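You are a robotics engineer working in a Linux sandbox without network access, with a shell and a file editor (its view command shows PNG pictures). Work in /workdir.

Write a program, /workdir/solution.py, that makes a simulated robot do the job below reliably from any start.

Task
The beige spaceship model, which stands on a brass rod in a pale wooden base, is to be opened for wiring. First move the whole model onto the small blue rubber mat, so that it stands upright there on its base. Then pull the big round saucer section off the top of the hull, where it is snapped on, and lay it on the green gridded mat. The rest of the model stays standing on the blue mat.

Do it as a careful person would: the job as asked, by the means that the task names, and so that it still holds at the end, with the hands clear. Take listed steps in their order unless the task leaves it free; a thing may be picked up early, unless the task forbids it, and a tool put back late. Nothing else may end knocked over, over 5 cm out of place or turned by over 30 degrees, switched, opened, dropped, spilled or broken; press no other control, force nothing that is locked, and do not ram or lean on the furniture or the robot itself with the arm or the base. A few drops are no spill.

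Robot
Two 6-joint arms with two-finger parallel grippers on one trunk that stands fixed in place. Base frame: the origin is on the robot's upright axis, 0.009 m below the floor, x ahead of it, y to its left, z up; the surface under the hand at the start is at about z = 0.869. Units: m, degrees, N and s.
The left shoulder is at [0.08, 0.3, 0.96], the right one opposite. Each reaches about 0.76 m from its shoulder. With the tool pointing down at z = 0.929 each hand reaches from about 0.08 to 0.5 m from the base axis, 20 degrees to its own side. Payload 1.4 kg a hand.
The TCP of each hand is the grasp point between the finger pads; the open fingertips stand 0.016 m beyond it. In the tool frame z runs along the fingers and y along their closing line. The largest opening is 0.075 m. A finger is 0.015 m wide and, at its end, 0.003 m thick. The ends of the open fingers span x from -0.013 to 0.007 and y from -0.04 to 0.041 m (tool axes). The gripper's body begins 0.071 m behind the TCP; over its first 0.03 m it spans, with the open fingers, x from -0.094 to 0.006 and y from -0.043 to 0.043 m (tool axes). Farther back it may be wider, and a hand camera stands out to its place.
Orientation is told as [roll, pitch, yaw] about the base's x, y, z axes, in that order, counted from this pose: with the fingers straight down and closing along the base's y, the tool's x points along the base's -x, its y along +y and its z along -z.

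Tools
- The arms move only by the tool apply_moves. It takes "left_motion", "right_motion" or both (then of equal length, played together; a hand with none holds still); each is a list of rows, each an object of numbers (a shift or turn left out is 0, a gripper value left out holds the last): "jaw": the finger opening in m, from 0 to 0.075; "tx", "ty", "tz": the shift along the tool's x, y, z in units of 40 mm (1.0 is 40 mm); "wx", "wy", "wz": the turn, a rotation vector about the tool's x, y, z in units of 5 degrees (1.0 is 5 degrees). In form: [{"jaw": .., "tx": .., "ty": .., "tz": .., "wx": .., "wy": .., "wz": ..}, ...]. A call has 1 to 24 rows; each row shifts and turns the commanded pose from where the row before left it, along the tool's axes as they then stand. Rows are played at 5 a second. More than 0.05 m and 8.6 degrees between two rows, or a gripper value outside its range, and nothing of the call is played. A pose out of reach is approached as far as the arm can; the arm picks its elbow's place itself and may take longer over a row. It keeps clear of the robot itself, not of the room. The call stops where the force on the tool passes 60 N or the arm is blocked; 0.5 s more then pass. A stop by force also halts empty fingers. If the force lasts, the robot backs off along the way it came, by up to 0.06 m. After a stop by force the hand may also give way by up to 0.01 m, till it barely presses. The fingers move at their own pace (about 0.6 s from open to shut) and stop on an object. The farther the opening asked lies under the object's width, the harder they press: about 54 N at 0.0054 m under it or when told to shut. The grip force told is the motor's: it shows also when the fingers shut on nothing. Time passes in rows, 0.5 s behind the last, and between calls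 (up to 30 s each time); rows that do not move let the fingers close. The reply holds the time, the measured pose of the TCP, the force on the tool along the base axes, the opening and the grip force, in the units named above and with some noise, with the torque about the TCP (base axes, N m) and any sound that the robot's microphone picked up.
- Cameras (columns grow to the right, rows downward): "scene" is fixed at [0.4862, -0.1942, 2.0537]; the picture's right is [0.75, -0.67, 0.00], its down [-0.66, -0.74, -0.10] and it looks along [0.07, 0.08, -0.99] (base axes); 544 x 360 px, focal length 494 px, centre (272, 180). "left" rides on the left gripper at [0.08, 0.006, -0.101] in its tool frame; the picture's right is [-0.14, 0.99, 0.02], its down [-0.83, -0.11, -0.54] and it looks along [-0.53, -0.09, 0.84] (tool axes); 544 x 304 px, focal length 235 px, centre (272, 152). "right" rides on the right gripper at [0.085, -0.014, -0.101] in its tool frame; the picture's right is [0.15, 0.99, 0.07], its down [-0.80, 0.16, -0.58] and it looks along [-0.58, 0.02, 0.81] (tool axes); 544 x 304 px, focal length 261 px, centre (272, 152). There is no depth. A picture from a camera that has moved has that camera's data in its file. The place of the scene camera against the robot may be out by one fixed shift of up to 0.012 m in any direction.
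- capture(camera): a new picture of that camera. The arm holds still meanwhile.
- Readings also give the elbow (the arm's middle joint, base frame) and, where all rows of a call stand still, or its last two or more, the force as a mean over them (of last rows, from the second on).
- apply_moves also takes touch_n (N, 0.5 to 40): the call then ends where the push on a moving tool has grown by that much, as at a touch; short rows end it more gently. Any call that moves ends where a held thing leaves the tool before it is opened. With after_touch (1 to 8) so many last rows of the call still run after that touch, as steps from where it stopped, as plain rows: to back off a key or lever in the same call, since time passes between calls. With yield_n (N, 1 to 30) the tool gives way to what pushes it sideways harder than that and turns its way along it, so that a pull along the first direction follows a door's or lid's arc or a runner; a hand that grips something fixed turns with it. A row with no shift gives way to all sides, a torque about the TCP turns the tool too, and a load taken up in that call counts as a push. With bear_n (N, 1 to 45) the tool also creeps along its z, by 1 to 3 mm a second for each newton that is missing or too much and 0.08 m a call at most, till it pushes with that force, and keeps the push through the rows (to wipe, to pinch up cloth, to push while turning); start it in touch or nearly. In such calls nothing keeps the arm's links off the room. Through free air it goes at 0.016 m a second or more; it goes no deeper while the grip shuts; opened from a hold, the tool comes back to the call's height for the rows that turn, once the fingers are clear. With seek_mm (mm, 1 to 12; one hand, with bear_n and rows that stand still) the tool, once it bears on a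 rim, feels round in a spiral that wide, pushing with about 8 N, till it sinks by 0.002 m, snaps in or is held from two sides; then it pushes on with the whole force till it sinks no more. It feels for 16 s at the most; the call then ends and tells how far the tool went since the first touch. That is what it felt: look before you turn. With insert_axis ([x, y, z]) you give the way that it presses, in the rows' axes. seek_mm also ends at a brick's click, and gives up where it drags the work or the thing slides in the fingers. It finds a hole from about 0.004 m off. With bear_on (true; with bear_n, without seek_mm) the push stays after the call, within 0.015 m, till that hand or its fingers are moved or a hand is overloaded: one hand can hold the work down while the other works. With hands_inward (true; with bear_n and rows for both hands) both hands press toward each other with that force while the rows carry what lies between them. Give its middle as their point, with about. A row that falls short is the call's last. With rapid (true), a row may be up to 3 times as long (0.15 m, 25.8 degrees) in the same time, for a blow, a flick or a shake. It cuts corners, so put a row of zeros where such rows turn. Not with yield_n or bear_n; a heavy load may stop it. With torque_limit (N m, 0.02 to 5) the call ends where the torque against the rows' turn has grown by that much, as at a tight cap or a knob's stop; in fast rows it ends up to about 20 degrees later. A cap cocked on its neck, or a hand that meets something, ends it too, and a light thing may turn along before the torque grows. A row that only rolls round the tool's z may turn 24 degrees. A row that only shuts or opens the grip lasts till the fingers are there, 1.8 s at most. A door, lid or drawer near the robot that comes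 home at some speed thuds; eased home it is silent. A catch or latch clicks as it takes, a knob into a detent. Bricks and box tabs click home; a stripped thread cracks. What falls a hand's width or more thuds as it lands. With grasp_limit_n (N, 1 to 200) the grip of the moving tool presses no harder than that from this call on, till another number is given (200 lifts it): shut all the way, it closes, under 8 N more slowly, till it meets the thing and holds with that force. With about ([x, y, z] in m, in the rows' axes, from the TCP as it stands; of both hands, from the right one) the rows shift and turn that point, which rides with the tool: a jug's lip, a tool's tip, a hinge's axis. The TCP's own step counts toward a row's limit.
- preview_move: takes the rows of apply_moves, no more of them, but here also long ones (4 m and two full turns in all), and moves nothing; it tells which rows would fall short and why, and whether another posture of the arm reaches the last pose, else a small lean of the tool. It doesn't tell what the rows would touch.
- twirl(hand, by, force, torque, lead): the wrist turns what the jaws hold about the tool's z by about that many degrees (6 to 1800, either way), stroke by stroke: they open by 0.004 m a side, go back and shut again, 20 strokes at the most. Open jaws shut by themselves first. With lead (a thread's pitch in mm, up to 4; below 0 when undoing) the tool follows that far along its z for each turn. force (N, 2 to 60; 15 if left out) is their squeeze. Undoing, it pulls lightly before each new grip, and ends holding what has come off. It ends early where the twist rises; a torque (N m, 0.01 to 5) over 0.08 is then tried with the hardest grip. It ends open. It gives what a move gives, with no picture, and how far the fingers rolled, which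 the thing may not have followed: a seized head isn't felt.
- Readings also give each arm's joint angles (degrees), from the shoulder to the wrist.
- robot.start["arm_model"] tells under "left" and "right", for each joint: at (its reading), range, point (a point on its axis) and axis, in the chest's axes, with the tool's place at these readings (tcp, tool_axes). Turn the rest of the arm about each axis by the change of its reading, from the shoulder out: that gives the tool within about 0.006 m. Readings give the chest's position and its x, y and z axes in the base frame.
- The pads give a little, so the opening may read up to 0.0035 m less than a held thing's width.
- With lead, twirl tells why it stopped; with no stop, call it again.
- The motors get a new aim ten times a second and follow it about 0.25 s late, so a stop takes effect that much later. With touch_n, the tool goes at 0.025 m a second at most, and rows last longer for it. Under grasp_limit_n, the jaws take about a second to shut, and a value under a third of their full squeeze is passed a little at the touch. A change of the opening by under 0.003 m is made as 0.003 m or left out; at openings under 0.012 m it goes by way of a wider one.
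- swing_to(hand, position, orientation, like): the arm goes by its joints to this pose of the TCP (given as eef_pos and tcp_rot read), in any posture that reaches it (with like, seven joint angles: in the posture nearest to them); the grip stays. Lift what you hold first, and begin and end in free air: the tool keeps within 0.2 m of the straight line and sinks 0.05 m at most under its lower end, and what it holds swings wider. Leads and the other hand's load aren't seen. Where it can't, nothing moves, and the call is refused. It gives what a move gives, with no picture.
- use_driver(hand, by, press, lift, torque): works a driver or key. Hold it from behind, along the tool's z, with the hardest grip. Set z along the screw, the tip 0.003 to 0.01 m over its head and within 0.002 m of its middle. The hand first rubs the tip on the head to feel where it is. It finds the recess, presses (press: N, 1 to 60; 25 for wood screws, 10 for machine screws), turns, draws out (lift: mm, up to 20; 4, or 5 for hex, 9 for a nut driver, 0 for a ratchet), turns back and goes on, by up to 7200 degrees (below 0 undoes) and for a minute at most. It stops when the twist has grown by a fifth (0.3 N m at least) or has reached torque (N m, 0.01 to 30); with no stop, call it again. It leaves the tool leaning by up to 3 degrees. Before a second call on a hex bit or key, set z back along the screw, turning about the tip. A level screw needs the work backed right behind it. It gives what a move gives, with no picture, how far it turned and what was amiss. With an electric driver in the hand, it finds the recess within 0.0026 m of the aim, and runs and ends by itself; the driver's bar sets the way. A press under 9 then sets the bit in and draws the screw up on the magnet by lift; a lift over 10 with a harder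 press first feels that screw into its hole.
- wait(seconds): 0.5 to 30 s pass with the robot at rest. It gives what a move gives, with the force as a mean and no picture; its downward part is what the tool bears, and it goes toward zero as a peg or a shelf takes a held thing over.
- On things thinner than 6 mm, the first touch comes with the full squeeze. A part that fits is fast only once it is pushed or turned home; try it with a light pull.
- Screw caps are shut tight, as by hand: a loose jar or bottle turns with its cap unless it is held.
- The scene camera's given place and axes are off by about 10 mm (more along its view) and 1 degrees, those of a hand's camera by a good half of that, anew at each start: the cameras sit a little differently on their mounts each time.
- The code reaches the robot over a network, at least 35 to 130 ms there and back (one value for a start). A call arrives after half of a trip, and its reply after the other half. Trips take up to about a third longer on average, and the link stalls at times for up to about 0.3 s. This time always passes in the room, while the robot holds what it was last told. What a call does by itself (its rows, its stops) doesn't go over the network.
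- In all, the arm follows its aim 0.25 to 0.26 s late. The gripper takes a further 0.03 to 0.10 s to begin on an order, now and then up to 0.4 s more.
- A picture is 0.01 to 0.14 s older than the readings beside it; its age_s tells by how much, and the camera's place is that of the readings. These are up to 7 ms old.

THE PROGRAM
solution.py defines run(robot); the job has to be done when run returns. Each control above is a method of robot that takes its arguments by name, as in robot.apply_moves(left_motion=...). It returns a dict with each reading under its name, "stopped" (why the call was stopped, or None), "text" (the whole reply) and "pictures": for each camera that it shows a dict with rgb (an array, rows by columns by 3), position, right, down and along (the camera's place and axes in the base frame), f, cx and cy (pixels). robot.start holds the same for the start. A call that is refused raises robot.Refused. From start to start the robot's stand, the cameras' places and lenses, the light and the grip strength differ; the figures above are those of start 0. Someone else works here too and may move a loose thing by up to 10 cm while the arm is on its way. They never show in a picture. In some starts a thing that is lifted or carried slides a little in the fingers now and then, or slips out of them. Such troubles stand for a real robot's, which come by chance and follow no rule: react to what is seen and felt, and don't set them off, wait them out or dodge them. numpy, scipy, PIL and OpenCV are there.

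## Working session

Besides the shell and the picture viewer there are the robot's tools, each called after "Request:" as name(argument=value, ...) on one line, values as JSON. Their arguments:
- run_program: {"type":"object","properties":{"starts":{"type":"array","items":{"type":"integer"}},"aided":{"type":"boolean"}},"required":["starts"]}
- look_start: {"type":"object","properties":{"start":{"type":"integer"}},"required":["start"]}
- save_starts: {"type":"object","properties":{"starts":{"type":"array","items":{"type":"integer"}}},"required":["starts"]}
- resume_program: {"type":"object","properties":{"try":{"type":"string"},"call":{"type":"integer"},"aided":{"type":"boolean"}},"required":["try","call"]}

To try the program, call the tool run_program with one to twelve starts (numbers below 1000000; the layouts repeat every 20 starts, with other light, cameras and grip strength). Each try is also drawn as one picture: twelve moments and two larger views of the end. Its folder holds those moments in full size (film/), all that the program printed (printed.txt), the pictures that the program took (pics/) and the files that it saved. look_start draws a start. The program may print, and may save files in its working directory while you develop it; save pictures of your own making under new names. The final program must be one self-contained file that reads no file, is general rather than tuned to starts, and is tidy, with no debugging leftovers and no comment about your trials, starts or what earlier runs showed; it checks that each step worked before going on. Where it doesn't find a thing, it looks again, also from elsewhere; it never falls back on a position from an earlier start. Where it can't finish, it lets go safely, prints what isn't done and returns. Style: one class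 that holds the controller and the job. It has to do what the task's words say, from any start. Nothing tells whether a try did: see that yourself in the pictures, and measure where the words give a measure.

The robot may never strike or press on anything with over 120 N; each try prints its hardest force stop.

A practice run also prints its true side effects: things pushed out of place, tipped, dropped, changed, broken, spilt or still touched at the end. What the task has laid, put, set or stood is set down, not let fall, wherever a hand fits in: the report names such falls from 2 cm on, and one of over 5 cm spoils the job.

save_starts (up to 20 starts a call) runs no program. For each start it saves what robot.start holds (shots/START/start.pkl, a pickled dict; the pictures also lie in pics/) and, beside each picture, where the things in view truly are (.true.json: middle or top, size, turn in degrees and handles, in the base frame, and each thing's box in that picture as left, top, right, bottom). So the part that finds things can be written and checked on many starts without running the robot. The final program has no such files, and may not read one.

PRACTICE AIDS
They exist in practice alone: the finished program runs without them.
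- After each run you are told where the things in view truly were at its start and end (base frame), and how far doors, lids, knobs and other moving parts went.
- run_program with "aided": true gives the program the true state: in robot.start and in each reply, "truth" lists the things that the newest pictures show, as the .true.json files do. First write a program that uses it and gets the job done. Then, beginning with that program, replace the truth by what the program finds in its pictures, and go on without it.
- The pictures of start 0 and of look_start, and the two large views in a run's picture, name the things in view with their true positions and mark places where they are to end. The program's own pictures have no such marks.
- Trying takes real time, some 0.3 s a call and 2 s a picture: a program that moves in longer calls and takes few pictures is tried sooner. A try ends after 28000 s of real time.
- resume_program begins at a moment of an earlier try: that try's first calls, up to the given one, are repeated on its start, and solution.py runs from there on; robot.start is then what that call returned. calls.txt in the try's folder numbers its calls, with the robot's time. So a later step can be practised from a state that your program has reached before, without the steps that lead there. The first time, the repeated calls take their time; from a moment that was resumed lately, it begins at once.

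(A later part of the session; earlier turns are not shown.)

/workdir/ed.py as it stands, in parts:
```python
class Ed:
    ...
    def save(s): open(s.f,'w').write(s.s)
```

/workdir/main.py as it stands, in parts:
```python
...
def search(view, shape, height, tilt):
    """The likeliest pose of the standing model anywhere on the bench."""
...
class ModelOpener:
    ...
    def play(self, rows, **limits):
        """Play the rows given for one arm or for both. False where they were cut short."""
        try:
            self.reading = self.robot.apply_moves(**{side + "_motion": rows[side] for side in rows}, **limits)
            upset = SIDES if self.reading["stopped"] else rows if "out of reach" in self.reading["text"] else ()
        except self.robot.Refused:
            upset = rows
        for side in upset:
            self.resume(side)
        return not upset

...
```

View /tmp/m.png

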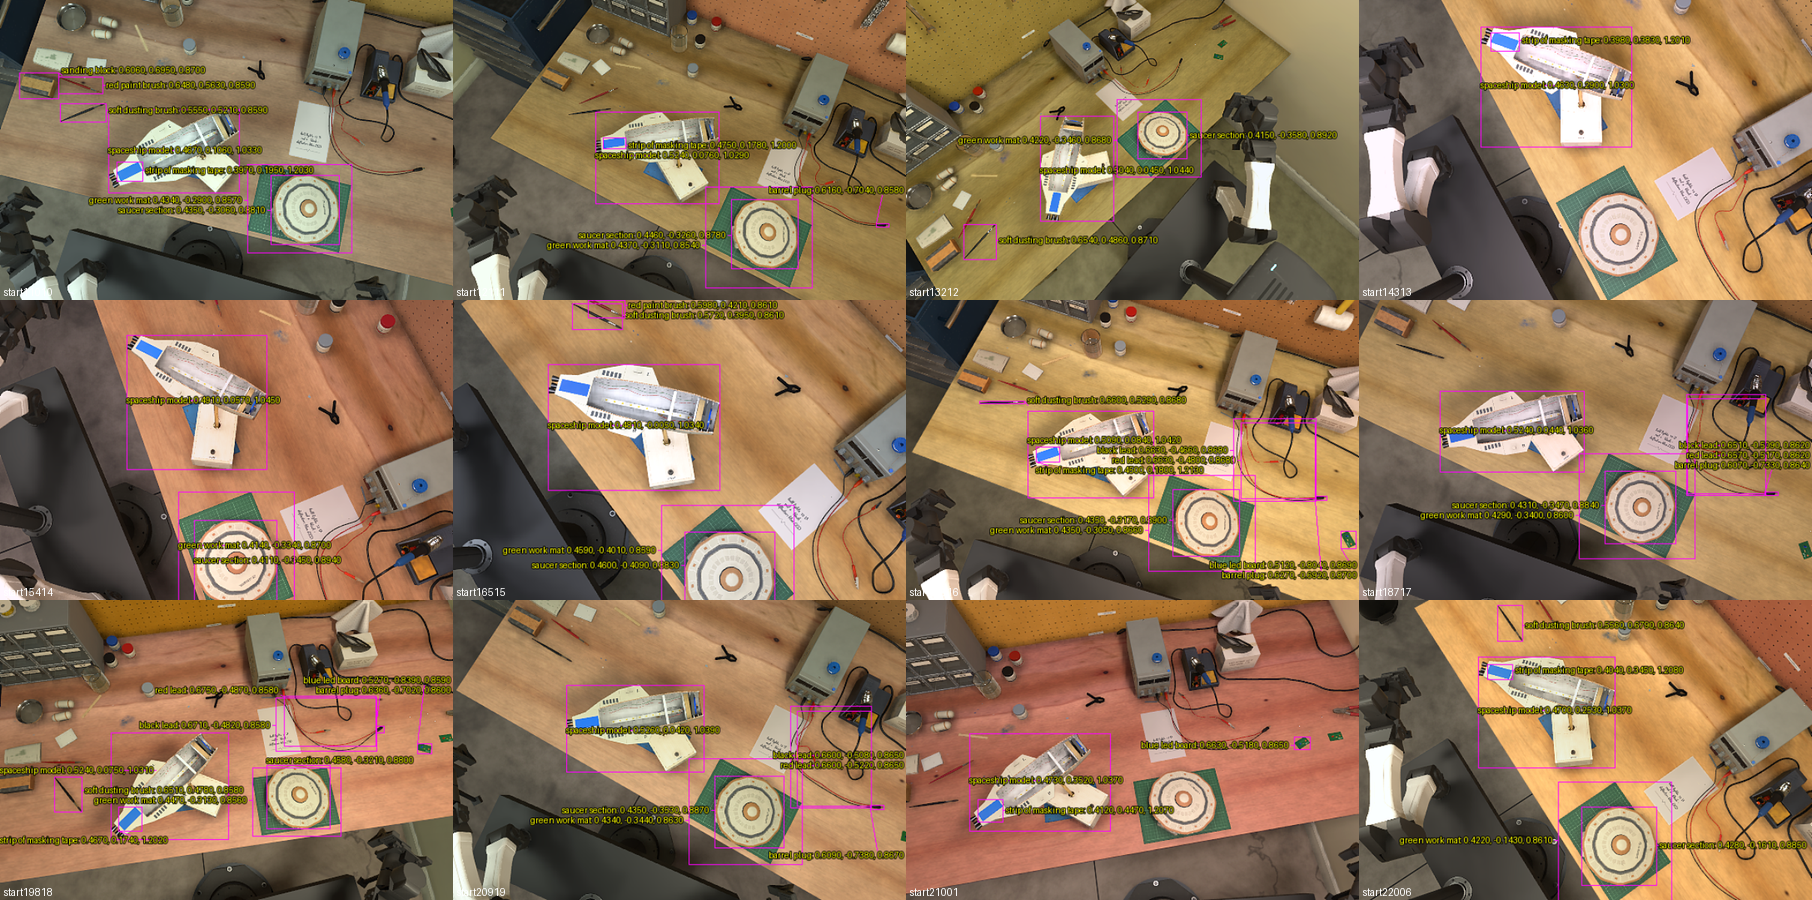

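```bash
cd /workdir && cp main.py solution.py && python3 - <<'EOF'
import ast,re
s=open('solution.py').read(); t=ast.parse(s)
names=[n.name for n in ast.walk(t) if isinstance(n,(ast.FunctionDef,ast.ClassDef))]
names+=[x.id for n in t.body if isinstance(n,ast.Assign) for x in n.targets if isinstance(x,ast.Name)]
names+=[(a.asname or a.name) for n in t.body if isinstance(n,(ast.Import,ast.ImportFrom)) for a in n.names]
print('unused:',[n for n in names if len(re.findall(r'\b'+n+r'\b',s))<2])
print('long lines:',[i+1 for i,l in enumerate(s.split('\n')) if len(l)>120],'lines',s.count('\n'))
print([l.strip() for l in s.split('\n') if re.search(r'\bopen\(|imwrite|truth|print\(|pickle|json',l)])
EOF
diff main_v4.py solution.py | grep '^>' | cut -c1-130
```

```text
unused: ['__init__']
long lines: [] lines 1314
['print("Stopped:", trouble)', 'print("Not done: " + "; ".join(undone) if undone else "Done.")']
> THINGS = ("model", "saucer", "blue mat", "green mat")
> def screened(screens, points, eye):
>     """Which points lie behind one of some balls (x, y, z, radius), as seen from the eye."""
>     rays, centres = points - eye, screens[:, :3] - eye
>     lengths = np.linalg.norm(rays, axis=1, keepdims=True)
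>     along = rays / lengths @ centres.T
>     return ((along > 0) & (along < lengths) & ((centres ** 2).sum(1) - along ** 2 < screens[:, 3] ** 2)).any(1)
> 
> 
> def view_of(picture, camera, screens=()):
>     """A picture with its camera's pose, its edges, a mask of the part to be used and the arms' balls."""
>                            eye=camera[:3, 3], axes=camera[:3, :3], screens=np.reshape(screens, (-1, 4)),
> def open_bench(view, solids):
>     """The view without those parts of the bench that the arms and some solids hide."""
>     cube = box(*[(-1, 1)] * 3)
>     return without(view, solids + [ball[:3] + (ball[3] + 0.004) * cube for ball in view.screens])
> 
> 
>     keep[keep] = ~screened(view.screens, points[keep], view.eye)
>         """A new view, which knows what the robot's own parts hide in it."""
>         screens = [balls(self.arms[side], self.joints(side)) for side in SIDES if side != camera]
>             return view_of(picture, self.scene_fix @ camera_pose(picture), screens)
>         tool = self.tool(camera)
>         return without(view_of(picture, tool @ self.arms[camera].camera, screens),
>                        [apply(tool, solid) for solid in hand_solids(self.reading[camera + "_grip_width"])])
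>         """Find the standing model in a view: near its last place, else anywhere on the bench.
> 
>         Its first sight levels the scene camera, and the view with it.
>         """
>             view.eye, view.axes = apply(self.scene_fix, view.eye), self.scene_fix[:3, :3] @ view.axes
>     def see_mat(self, colour, view):
>         view = open_bench(view, placed(self.shape, self.model) + placed(SAUCER, self.saucer))
>     def see_saucer(self, view):
>         view, share = open_bench(view, placed(HULL, self.model)), 0.0
>     def see(self, what, camera, view):
>         if what == "model":
>             return self.see_model(camera, view)
>         return self.see_saucer(view) if what == "saucer" else self.see_mat(what.split()[0], view)
> 
>         wanted = [what for what in THINGS if what != "saucer" or self.shape is HULL]
>             wanted = [what for what in wanted if not self.see(what, camera, view) and what in needed]
>                     and not self.model_moved() and self.register(side) is not None):
>     def model_moved(self):
>         """Whether the scene camera shows the model in a new place; an arm may also just hide it."""
>         return self.see_model("scene", self.look("scene")) and np.any(apart(before, self.model) > (0.012, 4))
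>         self.see_mat("blue", view)
>             relative = self.register(side) if self.held or not self.model_moved() else None
>             self.see_mat("green", view)
>                 self.see_saucer(self.look("scene"))
>         self.survey(THINGS)
```

Request:
run_program(starts=[30000,31102,32203,33304,34405,35507,36608,37709,38811,39915,41017,42119])

```text
start 30000: the simulator could not run this start; take another

start 31102: the simulator could not run this start; take another

start 32203: the simulator could not run this start; take another

start 33304: the simulator could not run this start; take another

start 34405: the simulator could not run this start; take another

start 35507: the simulator could not run this start; take another

start 36608: the simulator could not run this start; take another

start 37709: the simulator could not run this start; take another

start 38811: the simulator could not run this start; take another

start 39915: the simulator could not run this start; take another

start 41017: the program ran to its end; ended at 193 s after 114 calls; force stops 0; side effects: none; picture: runs/043_start41017/film.png
truly, at the start (base frame, m): spaceship model middle [0.745, -0.131, 1.031], turned -96.0 degrees; soldering mat top [0.54, 0.02, 0.861], turned -90.0 degrees; green work mat middle [0.429, -0.34, 0.86], turned -96.0 degrees; wiring note middle [0.696, -0.361, 0.858], its own corners [[0.603, -0.287, 0.858], [0.59, -0.416, 0.858], [0.79, -0.435, 0.858], [0.802, -0.306, 0.858]], 100% lying open; silicone soldering mat middle [0.54, 0.02, 0.861], turned -96.0 degrees; black lead middle [0.651, -0.509, 0.862]; red lead middle [0.657, -0.517, 0.862]; soft dusting brush middle [0.676, 0.502, 0.862], turned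 -88.0 degrees; red clip lead middle [0.723, -0.464, 0.86]; long crocodile clip middle [0.681, -0.544, 0.86], turned -80.0 degrees
truly, at the end (base frame, m): spaceship model middle [0.523, 0.047, 1.036], turned -57.0 degrees; saucer section middle [0.431, -0.355, 0.884], turned -68.0 degrees; green work mat middle [0.429, -0.34, 0.86], turned -96.0 degrees; black lead middle [0.651, -0.509, 0.862]; red lead middle [0.657, -0.517, 0.862]; barrel plug middle [0.607, -0.733, 0.864], turned -161.0 degrees
truly, parts that move: fine current knob turns from 0 (shut) to 300 (open) degrees: 0 at the start, 0 to 0 on the way, 0 at the end; current knob turns from 0 (shut) to 300 (open) degrees: 150 at the start, 150 to 150 on the way, 150 at the end; fine voltage knob turns from 0 (shut) to 300 (open) degrees: 0 at the start, 0 to 0 on the way, 0 at the end; voltage knob turns from 0 (shut) to 300 (open) degrees: 0 at the start, 0 to 0 on the way, 0 at the end; clamp lever turns from 0 (shut) to 42 (open) degrees: -0 at the start, -0 to -0 on the way, -0 at the end; power button slides from 0 (shut) to 4 (open) mm: -0 at the start, -0 to -0 on the way, -0 at the end
Done.

start 42119: the simulator could not run this start; take another
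```

```bash
cd /workdir; df -h /workdir /tmp; du -sh runs shots; ls -d runs/043_*; for d in runs/043_*; do echo $d $(ls $d | tr '\n' ' ') $(tail -1 $d/calls.txt 2>/dev/null); done; free -g; ps -u $(id -u) -o pid,etime,pcpu,rss,cmd | cut -c1-140 | head
```

```text
Filesystem      Size  Used Avail Use% Mounted on
/dev/vda        252G  6.0G   76G   8% /
/dev/vda        252G  6.0G   76G   8% /
4.1G	runs
372M	shots
runs/043_start30000
runs/043_start31102
runs/043_start32203
runs/043_start33304
runs/043_start34405
runs/043_start35507
runs/043_start36608
runs/043_start37709
runs/043_start38811
runs/043_start39915
runs/043_start41017
runs/043_start42119
runs/043_start30000 pics printed.txt solution.py
runs/043_start31102 pics printed.txt solution.py
runs/043_start32203 pics printed.txt solution.py
runs/043_start33304 pics printed.txt solution.py
runs/043_start34405 pics printed.txt solution.py
runs/043_start35507 pics printed.txt solution.py
runs/043_start36608 pics printed.txt solution.py
runs/043_start37709 pics printed.txt solution.py
runs/043_start38811 pics printed.txt solution.py
runs/043_start39915 pics printed.txt solution.py
runs/043_start41017 calls.txt film film.png pics printed.txt solution.py 114 193.3 s capture
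runs/043_start42119 pics printed.txt solution.py
               total        used        free      shared  buff/cache   available
Mem:               3           0           3           0           0           3
Swap:              0           0           0
  PID     ELAPSED %CPU   RSS CMD
  451    06:03:48  0.0  5440 bash /dev/fd/3
11972       00:00  0.0  3656 bash /dev/fd/3
11973       00:00  4.1  3424 bash /dev/fd/3
12040       00:00  0.0  3968 ps -u 1000 -o pid,etime,pcpu,rss,cmd
12041       00:00  0.0  3356 cut -c1-140
12043       00:00  0.0  3168 head
```

```bash
cd /workdir && for d in runs/043_*; do echo "$d last: $(ls $d/pics | grep png | tail -1) first $(stat -c %y $d/pics/000_scene.png | cut -c12-19) newest $(stat -c %y $d/pics/$(ls -t $d/pics | head -1) | cut -c12-19) printed: $(head -c 300 $d/printed.txt)"; done
```

```text
runs/043_start30000 last: 121_scene.png first 00:00:00 newest 00:00:00 printed: 
runs/043_start31102 last: 128_left.png first 00:00:00 newest 00:00:00 printed: 
runs/043_start32203 last: 111_right.png first 00:00:00 newest 00:00:00 printed: 
runs/043_start33304 last: 129_scene.png first 00:00:00 newest 00:00:00 printed: Done.
runs/043_start34405 last: 096_right.png first 00:00:00 newest 00:00:00 printed: 
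runs/043_start35507 last: 107_right.png first 00:00:00 newest 00:00:00 printed: 
runs/043_start36608 last: 121_scene.png first 00:00:00 newest 00:00:00 printed: 
runs/043_start37709 last: 102_right.png first 00:00:00 newest 00:00:00 printed: 
runs/043_start38811 last: 110_right.png first 00:00:00 newest 00:00:00 printed: 
runs/043_start39915 last: 111_right.png first 00:00:00 newest 00:00:00 printed: 
runs/043_start41017 last: 131_scene.png first 00:00:00 newest 00:00:00 printed: Done.
runs/043_start42119 last: 104_right.png first 00:00:00 newest 00:00:00 printed: 
```

Request:
run_program(starts=[50000,51102,52203,53304,54405,55507,56608,57709,58811,59915,61016,62119])

```text
start 50000: the program ran to its end; ended at 205 s after 120 calls; force stops 0; side effects: none; picture: runs/044_start50000/film.png
truly, at the start (base frame, m): spaceship model middle [0.744, -0.099, 1.041], turned -90.0 degrees; soldering mat top [0.525, 0.029, 0.872], turned -84.0 degrees; green work mat middle [0.452, -0.34, 0.87], turned -90.0 degrees; silicone soldering mat middle [0.525, 0.029, 0.871], turned -90.0 degrees; wiring note middle [0.72, -0.333, 0.869], its own corners [[0.619, -0.269, 0.869], [0.621, -0.399, 0.869], [0.821, -0.397, 0.869], [0.819, -0.267, 0.869]], 100% lying open; black lead middle [0.691, -0.485, 0.872]; red lead middle [0.693, -0.496, 0.872]
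truly, at the end (base frame, m): spaceship model middle [0.501, 0.054, 1.046], turned -50.0 degrees; saucer section middle [0.457, -0.347, 0.894], turned -65.0 degrees; green work mat middle [0.452, -0.34, 0.87], turned -90.0 degrees
truly, parts that move: fine current knob turns from 0 (shut) to 300 (open) degrees: 0 at the start, 0 to 0 on the way, 0 at the end; current knob turns from 0 (shut) to 300 (open) degrees: 150 at the start, 150 to 150 on the way, 150 at the end; fine voltage knob turns from 0 (shut) to 300 (open) degrees: 0 at the start, 0 to 0 on the way, 0 at the end; voltage knob turns from 0 (shut) to 300 (open) degrees: 0 at the start, 0 to 0 on the way, 0 at the end; power button slides from 0 (shut) to 4 (open) mm: -0 at the start, -0 to -0 on the way, -0 at the end; clamp lever turns from 0 (shut) to 42 (open) degrees: -0 at the start, -0 to -0 on the way, -0 at the end; long clip jaw turns from 0 (shut) to 22 (open) degrees: -0 at the start, -0 to -0 on the way, -0 at the end
Done.

start 51102: the program ran to its end; ended at 241 s after 155 calls; force stops 0; side effects: none; picture: runs/044_start51102/film.png
truly, at the start (base frame, m): spaceship model middle [0.736, 0.116, 1.029], turned -89.0 degrees; soldering mat top [0.513, 0.239, 0.859], turned -83.0 degrees; silicone soldering mat middle [0.513, 0.239, 0.858], turned -89.0 degrees; green work mat middle [0.449, -0.133, 0.858], turned -89.0 degrees; black lead middle [0.689, -0.276, 0.859]; red lead middle [0.691, -0.289, 0.859]; long crocodile clip middle [0.693, -0.301, 0.858], turned -142.0 degrees; wiring note middle [0.717, -0.119, 0.856], its own corners [[0.615, -0.057, 0.856], [0.619, -0.187, 0.856], [0.819, -0.18, 0.856], [0.814, -0.051, 0.856]], 100% lying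 open; blue led board middle [0.631, -0.595, 0.861], turned -64.0 degrees; red clip lead middle [0.786, -0.239, 0.857]; soft dusting brush middle [0.624, 0.635, 0.86], turned -113.0 degrees; soldering iron cord middle [0.843, -0.286, 0.895]
truly, at the end (base frame, m): spaceship model middle [0.489, 0.264, 1.034], turned -53.0 degrees; strip of masking tape middle [0.426, 0.358, 1.204], turned -53.0 degrees; blue led board middle [0.631, -0.595, 0.861], turned -64.0 degrees
truly, parts that move: heat dial turns from 0 (shut) to 270 (open) degrees: 0 at the start, 0 to 0 on the way, 0 at the end; fine current knob turns from 0 (shut) to 300 (open) degrees: 0 at the start, 0 to 0 on the way, 0 at the end; current knob turns from 0 (shut) to 300 (open) degrees: 150 at the start, 150 to 150 on the way, 150 at the end; fine voltage knob turns from 0 (shut) to 300 (open) degrees: 0 at the start, 0 to 0 on the way, 0 at the end; voltage knob turns from 0 (shut) to 300 (open) degrees: 0 at the start, 0 to 0 on the way, 0 at the end; red rocker switch turns from -12 (shut) to 12 (open) degrees: -12 at the start, -12 to -12 on the way, -12 at the end; power button slides from 0 (shut) to 4 (open) mm: -0 at the start, -0 to -0 on the way, -0 at the end; clamp lever turns from 0 (shut) to 42 (open) degrees: -0 at the start, -0 to -0 on the way, -0 at the end
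Done.

start 52203: the program ran to its end; ended at 206 s after 125 calls; force stops 0; side effects: none; picture: runs/044_start52203/film.png
truly, at the start (base frame, m): spaceship model middle [0.754, -0.103, 1.032], turned -89.0 degrees; soldering mat top [0.53, 0.019, 0.862], turned -83.0 degrees; green work mat middle [0.469, -0.352, 0.861], turned -89.0 degrees; silicone soldering mat middle [0.53, 0.019, 0.862], turned -89.0 degrees; red paint brush middle [0.674, 0.499, 0.864], turned -60.0 degrees; wiring note middle [0.736, -0.337, 0.86], its own corners [[0.633, -0.276, 0.86], [0.639, -0.406, 0.86], [0.838, -0.398, 0.86], [0.833, -0.268, 0.86]], 100% lying open; black lead middle [0.713, -0.485, 0.864]; red lead middle [0.712, -0.505, 0.863]; sanding block middle [0.647, 0.632, 0.875], turned -89.0 degrees; long crocodile clip middle [0.739, -0.553, 0.862], turned -125.0 degrees; long clip jaw middle [0.731, -0.564, 0.867], turned to -0.0 degrees (shut 0.0, open 22.0); red clip lead middle [0.796, -0.458, 0.863]
truly, at the end (base frame, m): spaceship model middle [0.505, 0.045, 1.037], turned -50.0 degrees; saucer section middle [0.464, -0.367, 0.885], turned -69.0 degrees; green work mat middle [0.469, -0.352, 0.861], turned -89.0 degrees
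truly, parts that move: long clip jaw turns from 0 (shut) to 22 (open) degrees: -0 at the start, -0 to -0 on the way, -0 at the end; clamp lever turns from 0 (shut) to 42 (open) degrees: -0 at the start, -0 to -0 on the way, -0 at the end; fine current knob turns from 0 (shut) to 300 (open) degrees: 0 at the start, 0 to 0 on the way, 0 at the end; current knob turns from 0 (shut) to 300 (open) degrees: 150 at the start, 150 to 150 on the way, 150 at the end; fine voltage knob turns from 0 (shut) to 300 (open) degrees: 0 at the start, 0 to 0 on the way, 0 at the end; voltage knob turns from 0 (shut) to 300 (open) degrees: 0 at the start, 0 to 0 on the way, 0 at the end
Done.

start 53304: the program ran to its end; ended at 199 s after 119 calls; force stops 0; side effects: none; picture: runs/044_start53304/film.png
truly, at the start (base frame, m): spaceship model middle [0.754, 0.206, 1.028], turned -85.0 degrees; soldering mat top [0.522, 0.311, 0.858], turned -79.0 degrees; silicone soldering mat middle [0.522, 0.311, 0.858], turned -85.0 degrees; green work mat middle [0.488, -0.064, 0.857], turned -85.0 degrees; red lead middle [0.743, -0.194, 0.859]; black lead middle [0.739, -0.18, 0.859]; barrel plug middle [0.743, -0.413, 0.861], turned -150.0 degrees; blue led board middle [0.643, -0.575, 0.86], turned -130.0 degrees; wiring note middle [0.753, -0.03, 0.856], its own corners [[0.646, 0.023, 0.856], [0.661, -0.106, 0.856], [0.86, -0.083, 0.856], [0.845, 0.046, 0.856]], 100% lying open
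truly, at the end (base frame, m): spaceship model middle [0.497, 0.341, 1.033], turned -54.0 degrees; strip of masking tape middle [0.437, 0.437, 1.203], turned -54.0 degrees; fine enamelled wire middle [0.485, 0.314, 1.037]; blue led board middle [0.643, -0.575, 0.86], turned -130.0 degrees
truly, parts that move: clamp lever turns from 0 (shut) to 42 (open) degrees: -0 at the start, -0 to -0 on the way, -0 at the end; fine current knob turns from 0 (shut) to 300 (open) degrees: 0 at the start, 0 to 0 on the way, 0 at the end; current knob turns from 0 (shut) to 300 (open) degrees: 150 at the start, 150 to 150 on the way, 150 at the end; fine voltage knob turns from 0 (shut) to 300 (open) degrees: 0 at the start, 0 to 0 on the way, 0 at the end; voltage knob turns from 0 (shut) to 300 (open) degrees: 0 at the start, 0 to 0 on the way, 0 at the end
Done.

start 54405: the program ran to its end; ended at 197 s after 124 calls; force stops 0; side effects: none; picture: runs/044_start54405/film.png
truly, at the start (base frame, m): spaceship model middle [0.749, 0.19, 1.034], turned -88.0 degrees; soldering mat top [0.525, 0.31, 0.865], turned -82.0 degrees; silicone soldering mat middle [0.525, 0.31, 0.864], turned -88.0 degrees; green work mat middle [0.467, -0.062, 0.863], turned -88.0 degrees; barrel plug middle [0.7, -0.426, 0.867], turned -155.0 degrees; red lead middle [0.718, -0.204, 0.865]; black lead middle [0.714, -0.19, 0.865]; blue led board middle [0.618, -0.571, 0.866], turned -71.0 degrees; wiring note middle [0.734, -0.045, 0.862], its own corners [[0.631, 0.015, 0.862], [0.637, -0.115, 0.862], [0.837, -0.104, 0.862], [0.83, 0.025, 0.862]], 100% lying open; red clip lead middle [0.795, -0.135, 0.863]; red led board middle [0.637, -0.667, 0.866], turned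 -88.0 degrees
truly, at the end (base frame, m): spaceship model middle [0.5, 0.34, 1.039], turned -58.0 degrees; strip of masking tape middle [0.446, 0.439, 1.21], turned -58.0 degrees; blue led board middle [0.618, -0.571, 0.866], turned -71.0 degrees; fine enamelled wire middle [0.486, 0.313, 1.044]; red led board middle [0.637, -0.667, 0.866], turned -88.0 degrees
truly, parts that move: fine current knob turns from 0 (shut) to 300 (open) degrees: 0 at the start, 0 to 0 on the way, 0 at the end; current knob turns from 0 (shut) to 300 (open) degrees: 150 at the start, 150 to 150 on the way, 150 at the end; fine voltage knob turns from 0 (shut) to 300 (open) degrees: 0 at the start, 0 to 0 on the way, 0 at the end; voltage knob turns from 0 (shut) to 300 (open) degrees: 0 at the start, 0 to 0 on the way, 0 at the end; clamp lever turns from 0 (shut) to 42 (open) degrees: -0 at the start, -0 to -0 on the way, -0 at the end
Done.

start 55507: the program ran to its end; ended at 376 s after 260 calls; force stops 0; side effects: model tipped; deflector tipped; hull tape tipped; model is still touched; saucer is still touched; loop wire is still touched; picture: runs/044_start55507/film.png
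truly, at the start (base frame, m): spaceship model middle [0.749, -0.131, 1.028], turned -86.0 degrees; soldering mat top [0.521, -0.02, 0.859], turned -80.0 degrees; green work mat middle [0.477, -0.394, 0.857], turned -86.0 degrees; soft dusting brush middle [0.587, 0.397, 0.859], turned -116.0 degrees; red paint brush middle [0.669, 0.411, 0.859], turned -92.0 degrees; silicone soldering mat middle [0.521, -0.02, 0.858], turned -86.0 degrees; wiring note middle [0.743, -0.367, 0.856], its own corners [[0.637, -0.311, 0.856], [0.649, -0.44, 0.856], [0.848, -0.423, 0.856], [0.837, -0.293, 0.856]], 100% lying open; sanding block middle [0.608, 0.597, 0.87], turned -86.0 degrees; ribbed paint test plate middle [0.763, 0.441, 0.858], turned -128.0 degrees; black lead middle [0.725, -0.521, 0.859]; red lead middle [0.729, -0.531, 0.859]; hull cover middle [0.718, 0.595, 0.86], turned -86.0 degrees; long crocodile clip middle [0.763, -0.563, 0.858], turned -96.0 degrees; wooden stirring stick middle [0.84, 0.374, 0.856], turned -21.0 degrees
truly, at the end (base frame, m): spaceship model middle [0.308, -0.297, 1.065], turned -37.0 degrees; soldering mat top [0.521, -0.019, 0.859], turned -80.0 degrees; fine enamelled wire middle [0.229, -0.462, 1.091]; saucer section middle [0.381, -0.53, 1.141], turned -37.0 degrees; fine yellow wire middle [0.222, -0.303, 1.143]; strip of masking tape middle [0.173, -0.352, 1.209], turned -37.0 degrees; green work mat middle [0.478, -0.403, 0.857], turned -86.0 degrees
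truly, parts that move: clamp lever turns from 0 (shut) to 42 (open) degrees: -0 at the start, -0 to -0 on the way, -0 at the end; voltage knob turns from 0 (shut) to 300 (open) degrees: 0 at the start, 0 to 0 on the way, 0 at the end; red rocker switch turns from -12 (shut) to 12 (open) degrees: -12 at the start, -12 to -12 on the way, -12 at the end
Not done: the model is not seen standing on the blue mat; the saucer is still on the hull; the saucer is not seen lying on the green mat

start 56608: the program ran to its end; ended at 201 s after 114 calls; force stops 0; side effects: none; picture: runs/044_start56608/film.png
truly, at the start (base frame, m): spaceship model middle [0.731, -0.108, 1.038], turned -92.0 degrees; soldering mat top [0.515, 0.027, 0.868], turned -86.0 degrees; green work mat middle [0.431, -0.34, 0.867], turned -92.0 degrees; soft dusting brush middle [0.615, 0.449, 0.869], turned -84.0 degrees; silicone soldering mat middle [0.515, 0.027, 0.867], turned -92.0 degrees; red paint brush middle [0.709, 0.421, 0.869], turned -123.0 degrees; wiring note middle [0.699, -0.341, 0.865], its own corners [[0.6, -0.274, 0.865], [0.598, -0.404, 0.865], [0.798, -0.408, 0.865], [0.8, -0.278, 0.865]], 100% lying open; black lead middle [0.665, -0.493, 0.868]; red lead middle [0.671, -0.5, 0.868]; sanding block middle [0.667, 0.632, 0.88], turned -92.0 degrees; ribbed paint test plate middle [0.806, 0.456, 0.868], turned -110.0 degrees
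truly, at the end (base frame, m): spaceship model middle [0.493, 0.051, 1.042], turned -53.0 degrees; saucer section middle [0.43, -0.352, 0.891], turned -65.0 degrees; green work mat middle [0.431, -0.34, 0.867], turned -92.0 degrees; soft dusting brush middle [0.615, 0.449, 0.869], turned -84.0 degrees
truly, parts that move: fine current knob turns from 0 (shut) to 300 (open) degrees: 0 at the start, 0 to 0 on the way, 0 at the end; current knob turns from 0 (shut) to 300 (open) degrees: 150 at the start, 150 to 150 on the way, 150 at the end; fine voltage knob turns from 0 (shut) to 300 (open) degrees: 0 at the start, 0 to 0 on the way, 0 at the end; voltage knob turns from 0 (shut) to 300 (open) degrees: 0 at the start, 0 to 0 on the way, 0 at the end; clamp lever turns from 0 (shut) to 42 (open) degrees: -0 at the start, -0 to -0 on the way, -0 at the end
Done.

start 57709: the program ran to its end; ended at 188 s after 116 calls; force stops 0; side effects: none; picture: runs/044_start57709/film.png
truly, at the start (base frame, m): spaceship model middle [0.707, 0.184, 1.024], turned -89.0 degrees; soldering mat top [0.484, 0.306, 0.855], turned -83.0 degrees; silicone soldering mat middle [0.484, 0.306, 0.854], turned -89.0 degrees; green work mat middle [0.421, -0.066, 0.853], turned -89.0 degrees; black lead middle [0.661, -0.213, 0.856]; long crocodile clip middle [0.666, -0.215, 0.854], turned -83.0 degrees; barrel plug middle [0.65, -0.432, 0.857], turned -154.0 degrees; red lead middle [0.67, -0.212, 0.855]; red clip lead middle [0.727, -0.145, 0.853]; wiring note middle [0.689, -0.051, 0.852], its own corners [[0.586, 0.01, 0.852], [0.591, -0.12, 0.852], [0.791, -0.112, 0.852], [0.786, 0.018, 0.852]], 100% lying open; soldering iron cord middle [0.818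, -0.209, 0.89]; strip of masking tape middle [0.712, 0.297, 1.195], turned -89.0 degrees
truly, at the end (base frame, m): spaceship model middle [0.459, 0.331, 1.029], turned -49.0 degrees; fine yellow wire middle [0.408, 0.399, 1.108]; strip of masking tape middle [0.389, 0.421, 1.2], turned -49.0 degrees
truly, parts that move: fine current knob turns from 0 (shut) to 300 (open) degrees: 0 at the start, 0 to 0 on the way, 0 at the end; current knob turns from 0 (shut) to 300 (open) degrees: 150 at the start, 150 to 150 on the way, 150 at the end; fine voltage knob turns from 0 (shut) to 300 (open) degrees: 0 at the start, 0 to 0 on the way, 0 at the end; voltage knob turns from 0 (shut) to 300 (open) degrees: 0 at the start, 0 to 0 on the way, 0 at the end; heat dial turns from 0 (shut) to 270 (open) degrees: 0 at the start, 0 to 0 on the way, 0 at the end; power button slides from 0 (shut) to 4 (open) mm: -0 at the start, -0 to -0 on the way, -0 at the end; clamp lever turns from 0 (shut) to 42 (open) degrees: -0 at the start, -0 to -0 on the way, -0 at the end
Done.

start 58811: the program ran to its end; ended at 201 s after 118 calls; force stops 0; side effects: none; picture: runs/044_start58811/film.png
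truly, at the start (base frame, m): spaceship model middle [0.752, -0.1, 1.025], turned -96.0 degrees; soldering mat top [0.546, 0.049, 0.855], turned -90.0 degrees; green work mat middle [0.437, -0.311, 0.854], turned -96.0 degrees; silicone soldering mat middle [0.546, 0.049, 0.854], turned -96.0 degrees; soft dusting brush middle [0.659, 0.45, 0.856], turned -61.0 degrees; wiring note middle [0.704, -0.331, 0.852], its own corners [[0.61, -0.257, 0.852], [0.598, -0.387, 0.852], [0.797, -0.405, 0.852], [0.809, -0.275, 0.852]], 100% lying open; black lead middle [0.665, -0.474, 0.855]; red lead middle [0.667, -0.488, 0.855]; red clip lead middle [0.737, -0.449, 0.853]; red paint brush middle [0.738, 0.447, 0.856], turned -44.0 degrees
truly, at the end (base frame, m): spaceship model middle [0.524, 0.08, 1.029], turned -55.0 degrees; saucer section middle [0.446, -0.316, 0.878], turned -59.0 degrees; green work mat middle [0.437, -0.311, 0.854], turned -96.0 degrees; blue led board middle [0.477, -0.829, 0.857], turned -106.0 degrees; strip of masking tape middle [0.466, 0.177, 1.2], turned -55.0 degrees; barrel plug middle [0.616, -0.704, 0.858], turned -162.0 degrees
truly, parts that move: clamp lever turns from 0 (shut) to 42 (open) degrees: -0 at the start, -0 to -0 on the way, -0 at the end; fine current knob turns from 0 (shut) to 300 (open) degrees: 0 at the start, 0 to 0 on the way, 0 at the end; current knob turns from 0 (shut) to 300 (open) degrees: 150 at the start, 150 to 150 on the way, 150 at the end; fine voltage knob turns from 0 (shut) to 300 (open) degrees: 0 at the start, 0 to 0 on the way, 0 at the end; voltage knob turns from 0 (shut) to 300 (open) degrees: 0 at the start, 0 to 0 on the way, 0 at the end; power button slides from 0 (shut) to 4 (open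) mm: -0 at the start, -0 to -0 on the way, -0 at the end
Done.

start 59915: the program ran to its end; ended at 251 s after 156 calls; force stops 0; side effects: none; picture: runs/044_start59915/film.png
truly, at the start (base frame, m): spaceship model middle [0.735, -0.141, 1.03], turned -87.0 degrees; soldering mat top [0.507, -0.028, 0.86], turned -81.0 degrees; green work mat middle [0.459, -0.401, 0.859], turned -87.0 degrees; soft dusting brush middle [0.572, 0.395, 0.861], turned -64.0 degrees; red paint brush middle [0.598, 0.421, 0.861], turned -63.0 degrees; silicone soldering mat middle [0.507, -0.028, 0.859], turned -87.0 degrees; wiring note middle [0.726, -0.376, 0.857], its own corners [[0.621, -0.319, 0.857], [0.631, -0.449, 0.857], [0.831, -0.434, 0.857], [0.821, -0.304, 0.857]], 100% lying open; sanding block middle [0.601, 0.589, 0.872], turned -87.0 degrees; black lead middle [0.707, -0.53, 0.861]; red lead middle [0.71, -0.541, 0.861]; wooden stirring stick middle [0.791, 0.306, 0.858], turned -72.0 degrees; ribbed paint test plate middle [0.761, 0.478, 0.86], turned -84.0 degrees; hull cover middle [0.711, 0.585, 0.862], turned -87.0 degrees; long crocodile clip middle [0.723, -0.592, 0.86], turned -118.0 degrees; red clip lead middle [0.787, -0.503, 0.861]; long clip jaw middle [0.717, -0.603, 0.864], turned to -0.0 degrees (shut 0.0, open 22.0)
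truly, at the end (base frame, m): spaceship model middle [0.483, 0.001, 1.034], turned -51.0 degrees; saucer section middle [0.458, -0.417, 0.883], turned -77.0 degrees; green work mat middle [0.459, -0.401, 0.859], turned -87.0 degrees; sanding block middle [0.601, 0.589, 0.872], turned -87.0 degrees; soft dusting brush middle [0.572, 0.395, 0.861], turned -64.0 degrees; red paint brush middle [0.598, 0.421, 0.861], turned -63.0 degrees
truly, parts that move: long clip jaw turns from 0 (shut) to 22 (open) degrees: -0 at the start, -0 to -0 on the way, -0 at the end; clamp lever turns from 0 (shut) to 42 (open) degrees: -0 at the start, -0 to -0 on the way, -0 at the end
Done.

start 61016: the program ran to its end; ended at 241 s after 155 calls; force stops 0; side effects: none; picture: runs/044_start61016/film.png
truly, at the start (base frame, m): spaceship model middle [0.743, -0.084, 1.037], turned -94.0 degrees; soldering mat top [0.533, 0.059, 0.868], turned -88.0 degrees; green work mat middle [0.435, -0.305, 0.866], turned -94.0 degrees; silicone soldering mat middle [0.533, 0.059, 0.867], turned -94.0 degrees; soft dusting brush middle [0.66, 0.529, 0.868], turned -73.0 degrees; red paint brush middle [0.737, 0.495, 0.868], turned -94.0 degrees; wiring note middle [0.703, -0.316, 0.865], its own corners [[0.607, -0.246, 0.865], [0.599, -0.375, 0.865], [0.799, -0.387, 0.865], [0.806, -0.257, 0.865]], 100% lying open; black lead middle [0.663, -0.466, 0.868]; red lead middle [0.663, -0.48, 0.868]; ribbed paint test plate middle [0.815, 0.462, 0.867], turned -107.0 degrees
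truly, at the end (base frame, m): spaceship model middle [0.514, 0.092, 1.042], turned -58.0 degrees; saucer section middle [0.433, -0.313, 0.89], turned -61.0 degrees; green work mat middle [0.435, -0.305, 0.866], turned -94.0 degrees; blue led board middle [0.512, -0.804, 0.869], turned -141.0 degrees; fine yellow wire middle [0.474, 0.167, 1.121]; strip of masking tape middle [0.459, 0.191, 1.213], turned -58.0 degrees; barrel plug middle [0.627, -0.692, 0.87], turned -159.0 degrees; red lead middle [0.663, -0.48, 0.868]; black lead middle [0.663, -0.466, 0.868]; soft dusting brush middle [0.66, 0.529, 0.868], turned -73.0 degrees
truly, parts that move: fine current knob turns from 0 (shut) to 300 (open) degrees: 0 at the start, 0 to 0 on the way, 0 at the end; current knob turns from 0 (shut) to 300 (open) degrees: 150 at the start, 150 to 150 on the way, 150 at the end; fine voltage knob turns from 0 (shut) to 300 (open) degrees: 0 at the start, 0 to 0 on the way, 0 at the end; voltage knob turns from 0 (shut) to 300 (open) degrees: 0 at the start, 0 to 0 on the way, 0 at the end; power button slides from 0 (shut) to 4 (open) mm: -0 at the start, -0 to -0 on the way, -0 at the end; clamp lever turns from 0 (shut) to 42 (open) degrees: -0 at the start, -0 to -0 on the way, -0 at the end
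Done.

start 62119: the program ran to its end; ended at 213 s after 120 calls; force stops 0; side effects: none; picture: runs/044_start62119/film.png
truly, at the start (base frame, m): spaceship model middle [0.751, -0.136, 1.034], turned -97.0 degrees; soldering mat top [0.546, 0.016, 0.865], turned -91.0 degrees; green work mat middle [0.434, -0.344, 0.863], turned -97.0 degrees; wiring note middle [0.7, -0.366, 0.862], its own corners [[0.607, -0.291, 0.862], [0.594, -0.421, 0.862], [0.793, -0.44, 0.862], [0.806, -0.311, 0.862]], 100% lying open; silicone soldering mat middle [0.546, 0.016, 0.864], turned -97.0 degrees; black lead middle [0.66, -0.508, 0.865]; soft dusting brush middle [0.689, 0.484, 0.866], turned -98.0 degrees; red lead middle [0.66, -0.522, 0.865]; red clip lead middle [0.734, -0.446, 0.865]; red paint brush middle [0.774, 0.454, 0.866], turned -104.0 degrees
truly, at the end (base frame, m): spaceship model middle [0.524, 0.042, 1.039], turned -57.0 degrees; saucer section middle [0.44, -0.355, 0.887], turned -66.0 degrees; green work mat middle [0.434, -0.344, 0.863], turned -97.0 degrees; black lead middle [0.66, -0.508, 0.865]; red lead middle [0.66, -0.522, 0.865]; barrel plug middle [0.609, -0.738, 0.867], turned -163.0 degrees
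truly, parts that move: long clip jaw turns from 0 (shut) to 22 (open) degrees: -0 at the start, -0 to -0 on the way, -0 at the end; fine current knob turns from 0 (shut) to 300 (open) degrees: 0 at the start, 0 to 0 on the way, 0 at the end; current knob turns from 0 (shut) to 300 (open) degrees: 150 at the start, 150 to 150 on the way, 150 at the end; fine voltage knob turns from 0 (shut) to 300 (open) degrees: 0 at the start, 0 to 0 on the way, 0 at the end; voltage knob turns from 0 (shut) to 300 (open) degrees: 0 at the start, 0 to 0 on the way, 0 at the end; clamp lever turns from 0 (shut) to 42 (open) degrees: -0 at the start, -0 to -0 on the way, -0 at the end
Done.
```

View /workdir/runs/044_start55507/film.png

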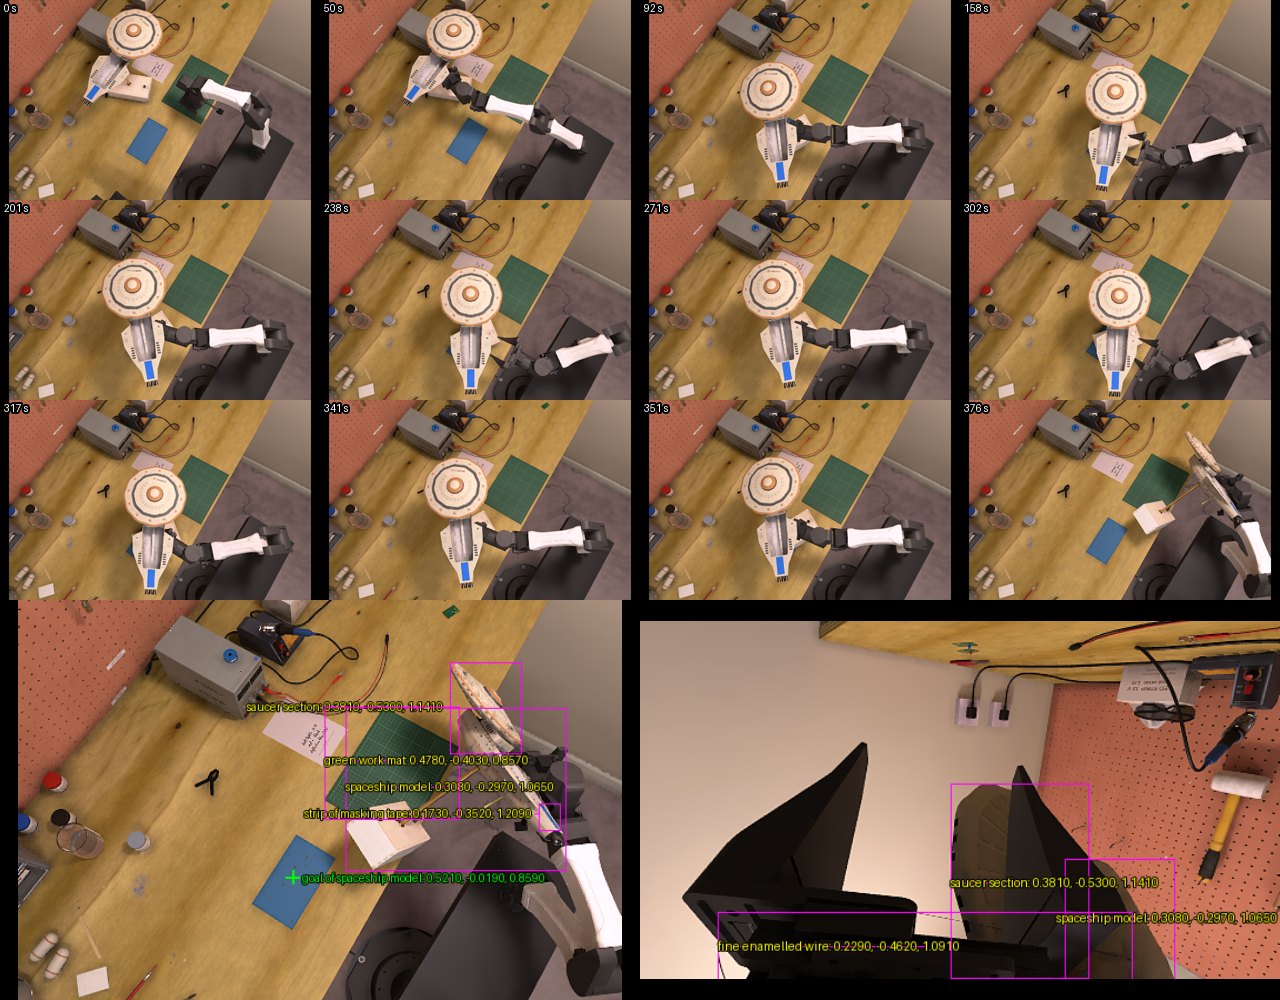

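```bash
cd /workdir && sed 's/apply_moves/mv/;s/capture/CAP/;s/ s / /' runs/044_start55507/calls.txt | head -170 | paste - - - - - - - -; ls runs/044_start55507/pics | grep png | sed 's/.png//' | head -70 | tr '\n' ' '
```

```text
1 1.8 mv	2 5.6 mv	3 5.6 CAP	4 7.8 mv	5 11.6 mv	6 11.6 CAP	7 12.0 CAP	8 23.6 mv
9 23.6 CAP	10 24.1 CAP	11 29.4 mv	12 33.0 mv	13 33.0 CAP	14 33.5 CAP	15 34.1 CAP	16 38.2 mv
17 38.3 CAP	18 38.8 CAP	19 40.5 mv	20 41.5 mv	21 41.5 CAP	22 42.1 CAP	23 44.8 mv	24 45.8 mv
25 45.8 CAP	26 46.3 CAP	27 48.9 mv	28 49.8 mv	29 49.9 CAP	30 50.4 CAP	31 52.3 mv	32 54.7 mv
33 55.9 mv	34 57.0 mv	35 58.2 mv	36 60.2 mv	37 60.2 CAP	38 63.2 mv	39 64.1 mv	40 64.2 CAP
41 67.0 mv	42 67.1 CAP	43 70.0 mv	44 70.1 CAP	45 73.1 mv	46 73.2 CAP	47 76.2 mv	48 77.2 mv
49 78.2 mv	50 78.2 CAP	51 81.1 mv	52 82.0 mv	53 82.1 CAP	54 85.1 mv	55 85.2 CAP	56 87.9 mv
57 87.9 CAP	58 91.7 mv	59 91.7 CAP	60 95.3 mv	61 95.4 CAP	62 97.3 mv	63 99.3 mv	64 100.3 mv
65 103.2 mv	66 104.4 mv	67 104.5 CAP	68 107.8 mv	69 107.9 CAP	70 108.4 CAP	71 110.1 mv	72 111.1 mv
73 111.2 CAP	74 111.7 CAP	75 114.3 mv	76 114.4 CAP	77 114.9 CAP	78 117.3 mv	79 118.2 mv	80 118.3 CAP
81 118.8 CAP	82 120.5 mv	83 122.9 mv	84 124.0 mv	85 125.2 mv	86 126.4 mv	87 128.6 mv	88 129.5 mv
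89 129.6 CAP	90 132.4 mv	91 133.4 mv	92 133.5 CAP	93 136.1 mv	94 137.1 mv	95 137.2 CAP	96 141.0 mv
97 141.1 CAP	98 144.5 mv	99 144.5 CAP	100 147.5 mv	101 147.6 CAP	102 149.7 mv	103 151.6 mv	104 152.6 mv
105 153.6 mv	106 156.3 mv	107 157.7 mv	108 157.8 CAP	109 166.5 mv	110 166.5 CAP	111 167.1 CAP	112 168.6 mv
113 169.6 mv	114 169.6 CAP	115 170.1 CAP	116 172.8 mv	117 172.9 CAP	118 173.4 CAP	119 175.8 mv	120 176.8 mv
121 176.8 CAP	122 177.3 CAP	123 179.0 mv	124 181.4 mv	125 182.5 mv	126 183.7 mv	127 184.9 mv	128 186.0 mv
129 188.2 mv	130 189.2 mv	131 189.2 CAP	132 192.3 mv	133 193.3 mv	134 194.3 mv	135 194.3 CAP	136 197.4 mv
137 198.3 mv	138 198.4 CAP	139 200.3 mv	140 201.3 mv	141 201.4 CAP	142 203.4 mv	143 204.4 mv	144 204.4 CAP
145 208.5 mv	146 208.5 CAP	147 211.3 mv	148 211.4 CAP	149 213.5 mv	150 215.8 mv	151 217.0 mv	152 218.0 mv
153 220.8 mv	154 222.0 mv	155 222.0 CAP	156 234.4 mv	157 238.4 mv	158 238.5 CAP	159 239.0 CAP	160 240.6 mv
161 241.5 mv	162 241.6 CAP	163 242.1 CAP	164 244.9 mv	165 245.9 mv	166 246.0 CAP	167 246.5 CAP	168 248.9 mv
169 249.9 mv	170 250.9 mv						
000_left 000_right 000_scene 004_left 008_right 009_scene 012_scene 013_left 017_scene 018_right 019_scene 021_scene 022_right 025_scene 026_right 029_scene 030_right 033_scene 034_right 042_scene 045_scene 047_scene 049_scene 051_scene 056_scene 059_scene 061_scene 063_scene 065_scene 067_scene 074_scene 076_scene 077_right 080_scene 081_right 083_scene 084_right 087_scene 088_right 097_scene 100_scene 103_scene 105_scene 107_scene 109_scene 117_scene 120_scene 121_right 124_scene 125_right 127_scene 128_right 131_scene 132_right 142_scene 146_scene 149_scene 152_scene 155_scene 157_scene 159_scene 166_scene 170_scene 171_right 174_scene 175_right 178_scene 179_right 183_scene 184_right 
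```

```bash
cd /workdir && python3 -c "
from PIL import Image
import numpy as np
d='runs/044_start55507/pics/'
names=['026_right','034_right','077_right','121_right']
W=Image.new('RGB',(980*2,548*2))
for i,n in enumerate(names):
    im=np.array(Image.open(d+n+'.png').convert('RGB').resize((980,548),Image.LANCZOS))/255.
    W.paste(Image.fromarray((im**0.6*255).astype(np.uint8)),((i%2)*980,(i//2)*548))
W.save('/tmp/m.png')
names=['061_scene','063_scene','065_scene','067_scene','074_scene','076_scene','109_scene','117_scene','120_scene']
W=Image.new('RGB',(544*3,360*3))
for i,n in enumerate(names):
    W.paste(Image.open(d+n+'.png').convert('RGB'),((i%3)*544,(i//3)*360))
W.save('/tmp/m2.png')
"
```

```text
(no output)
```

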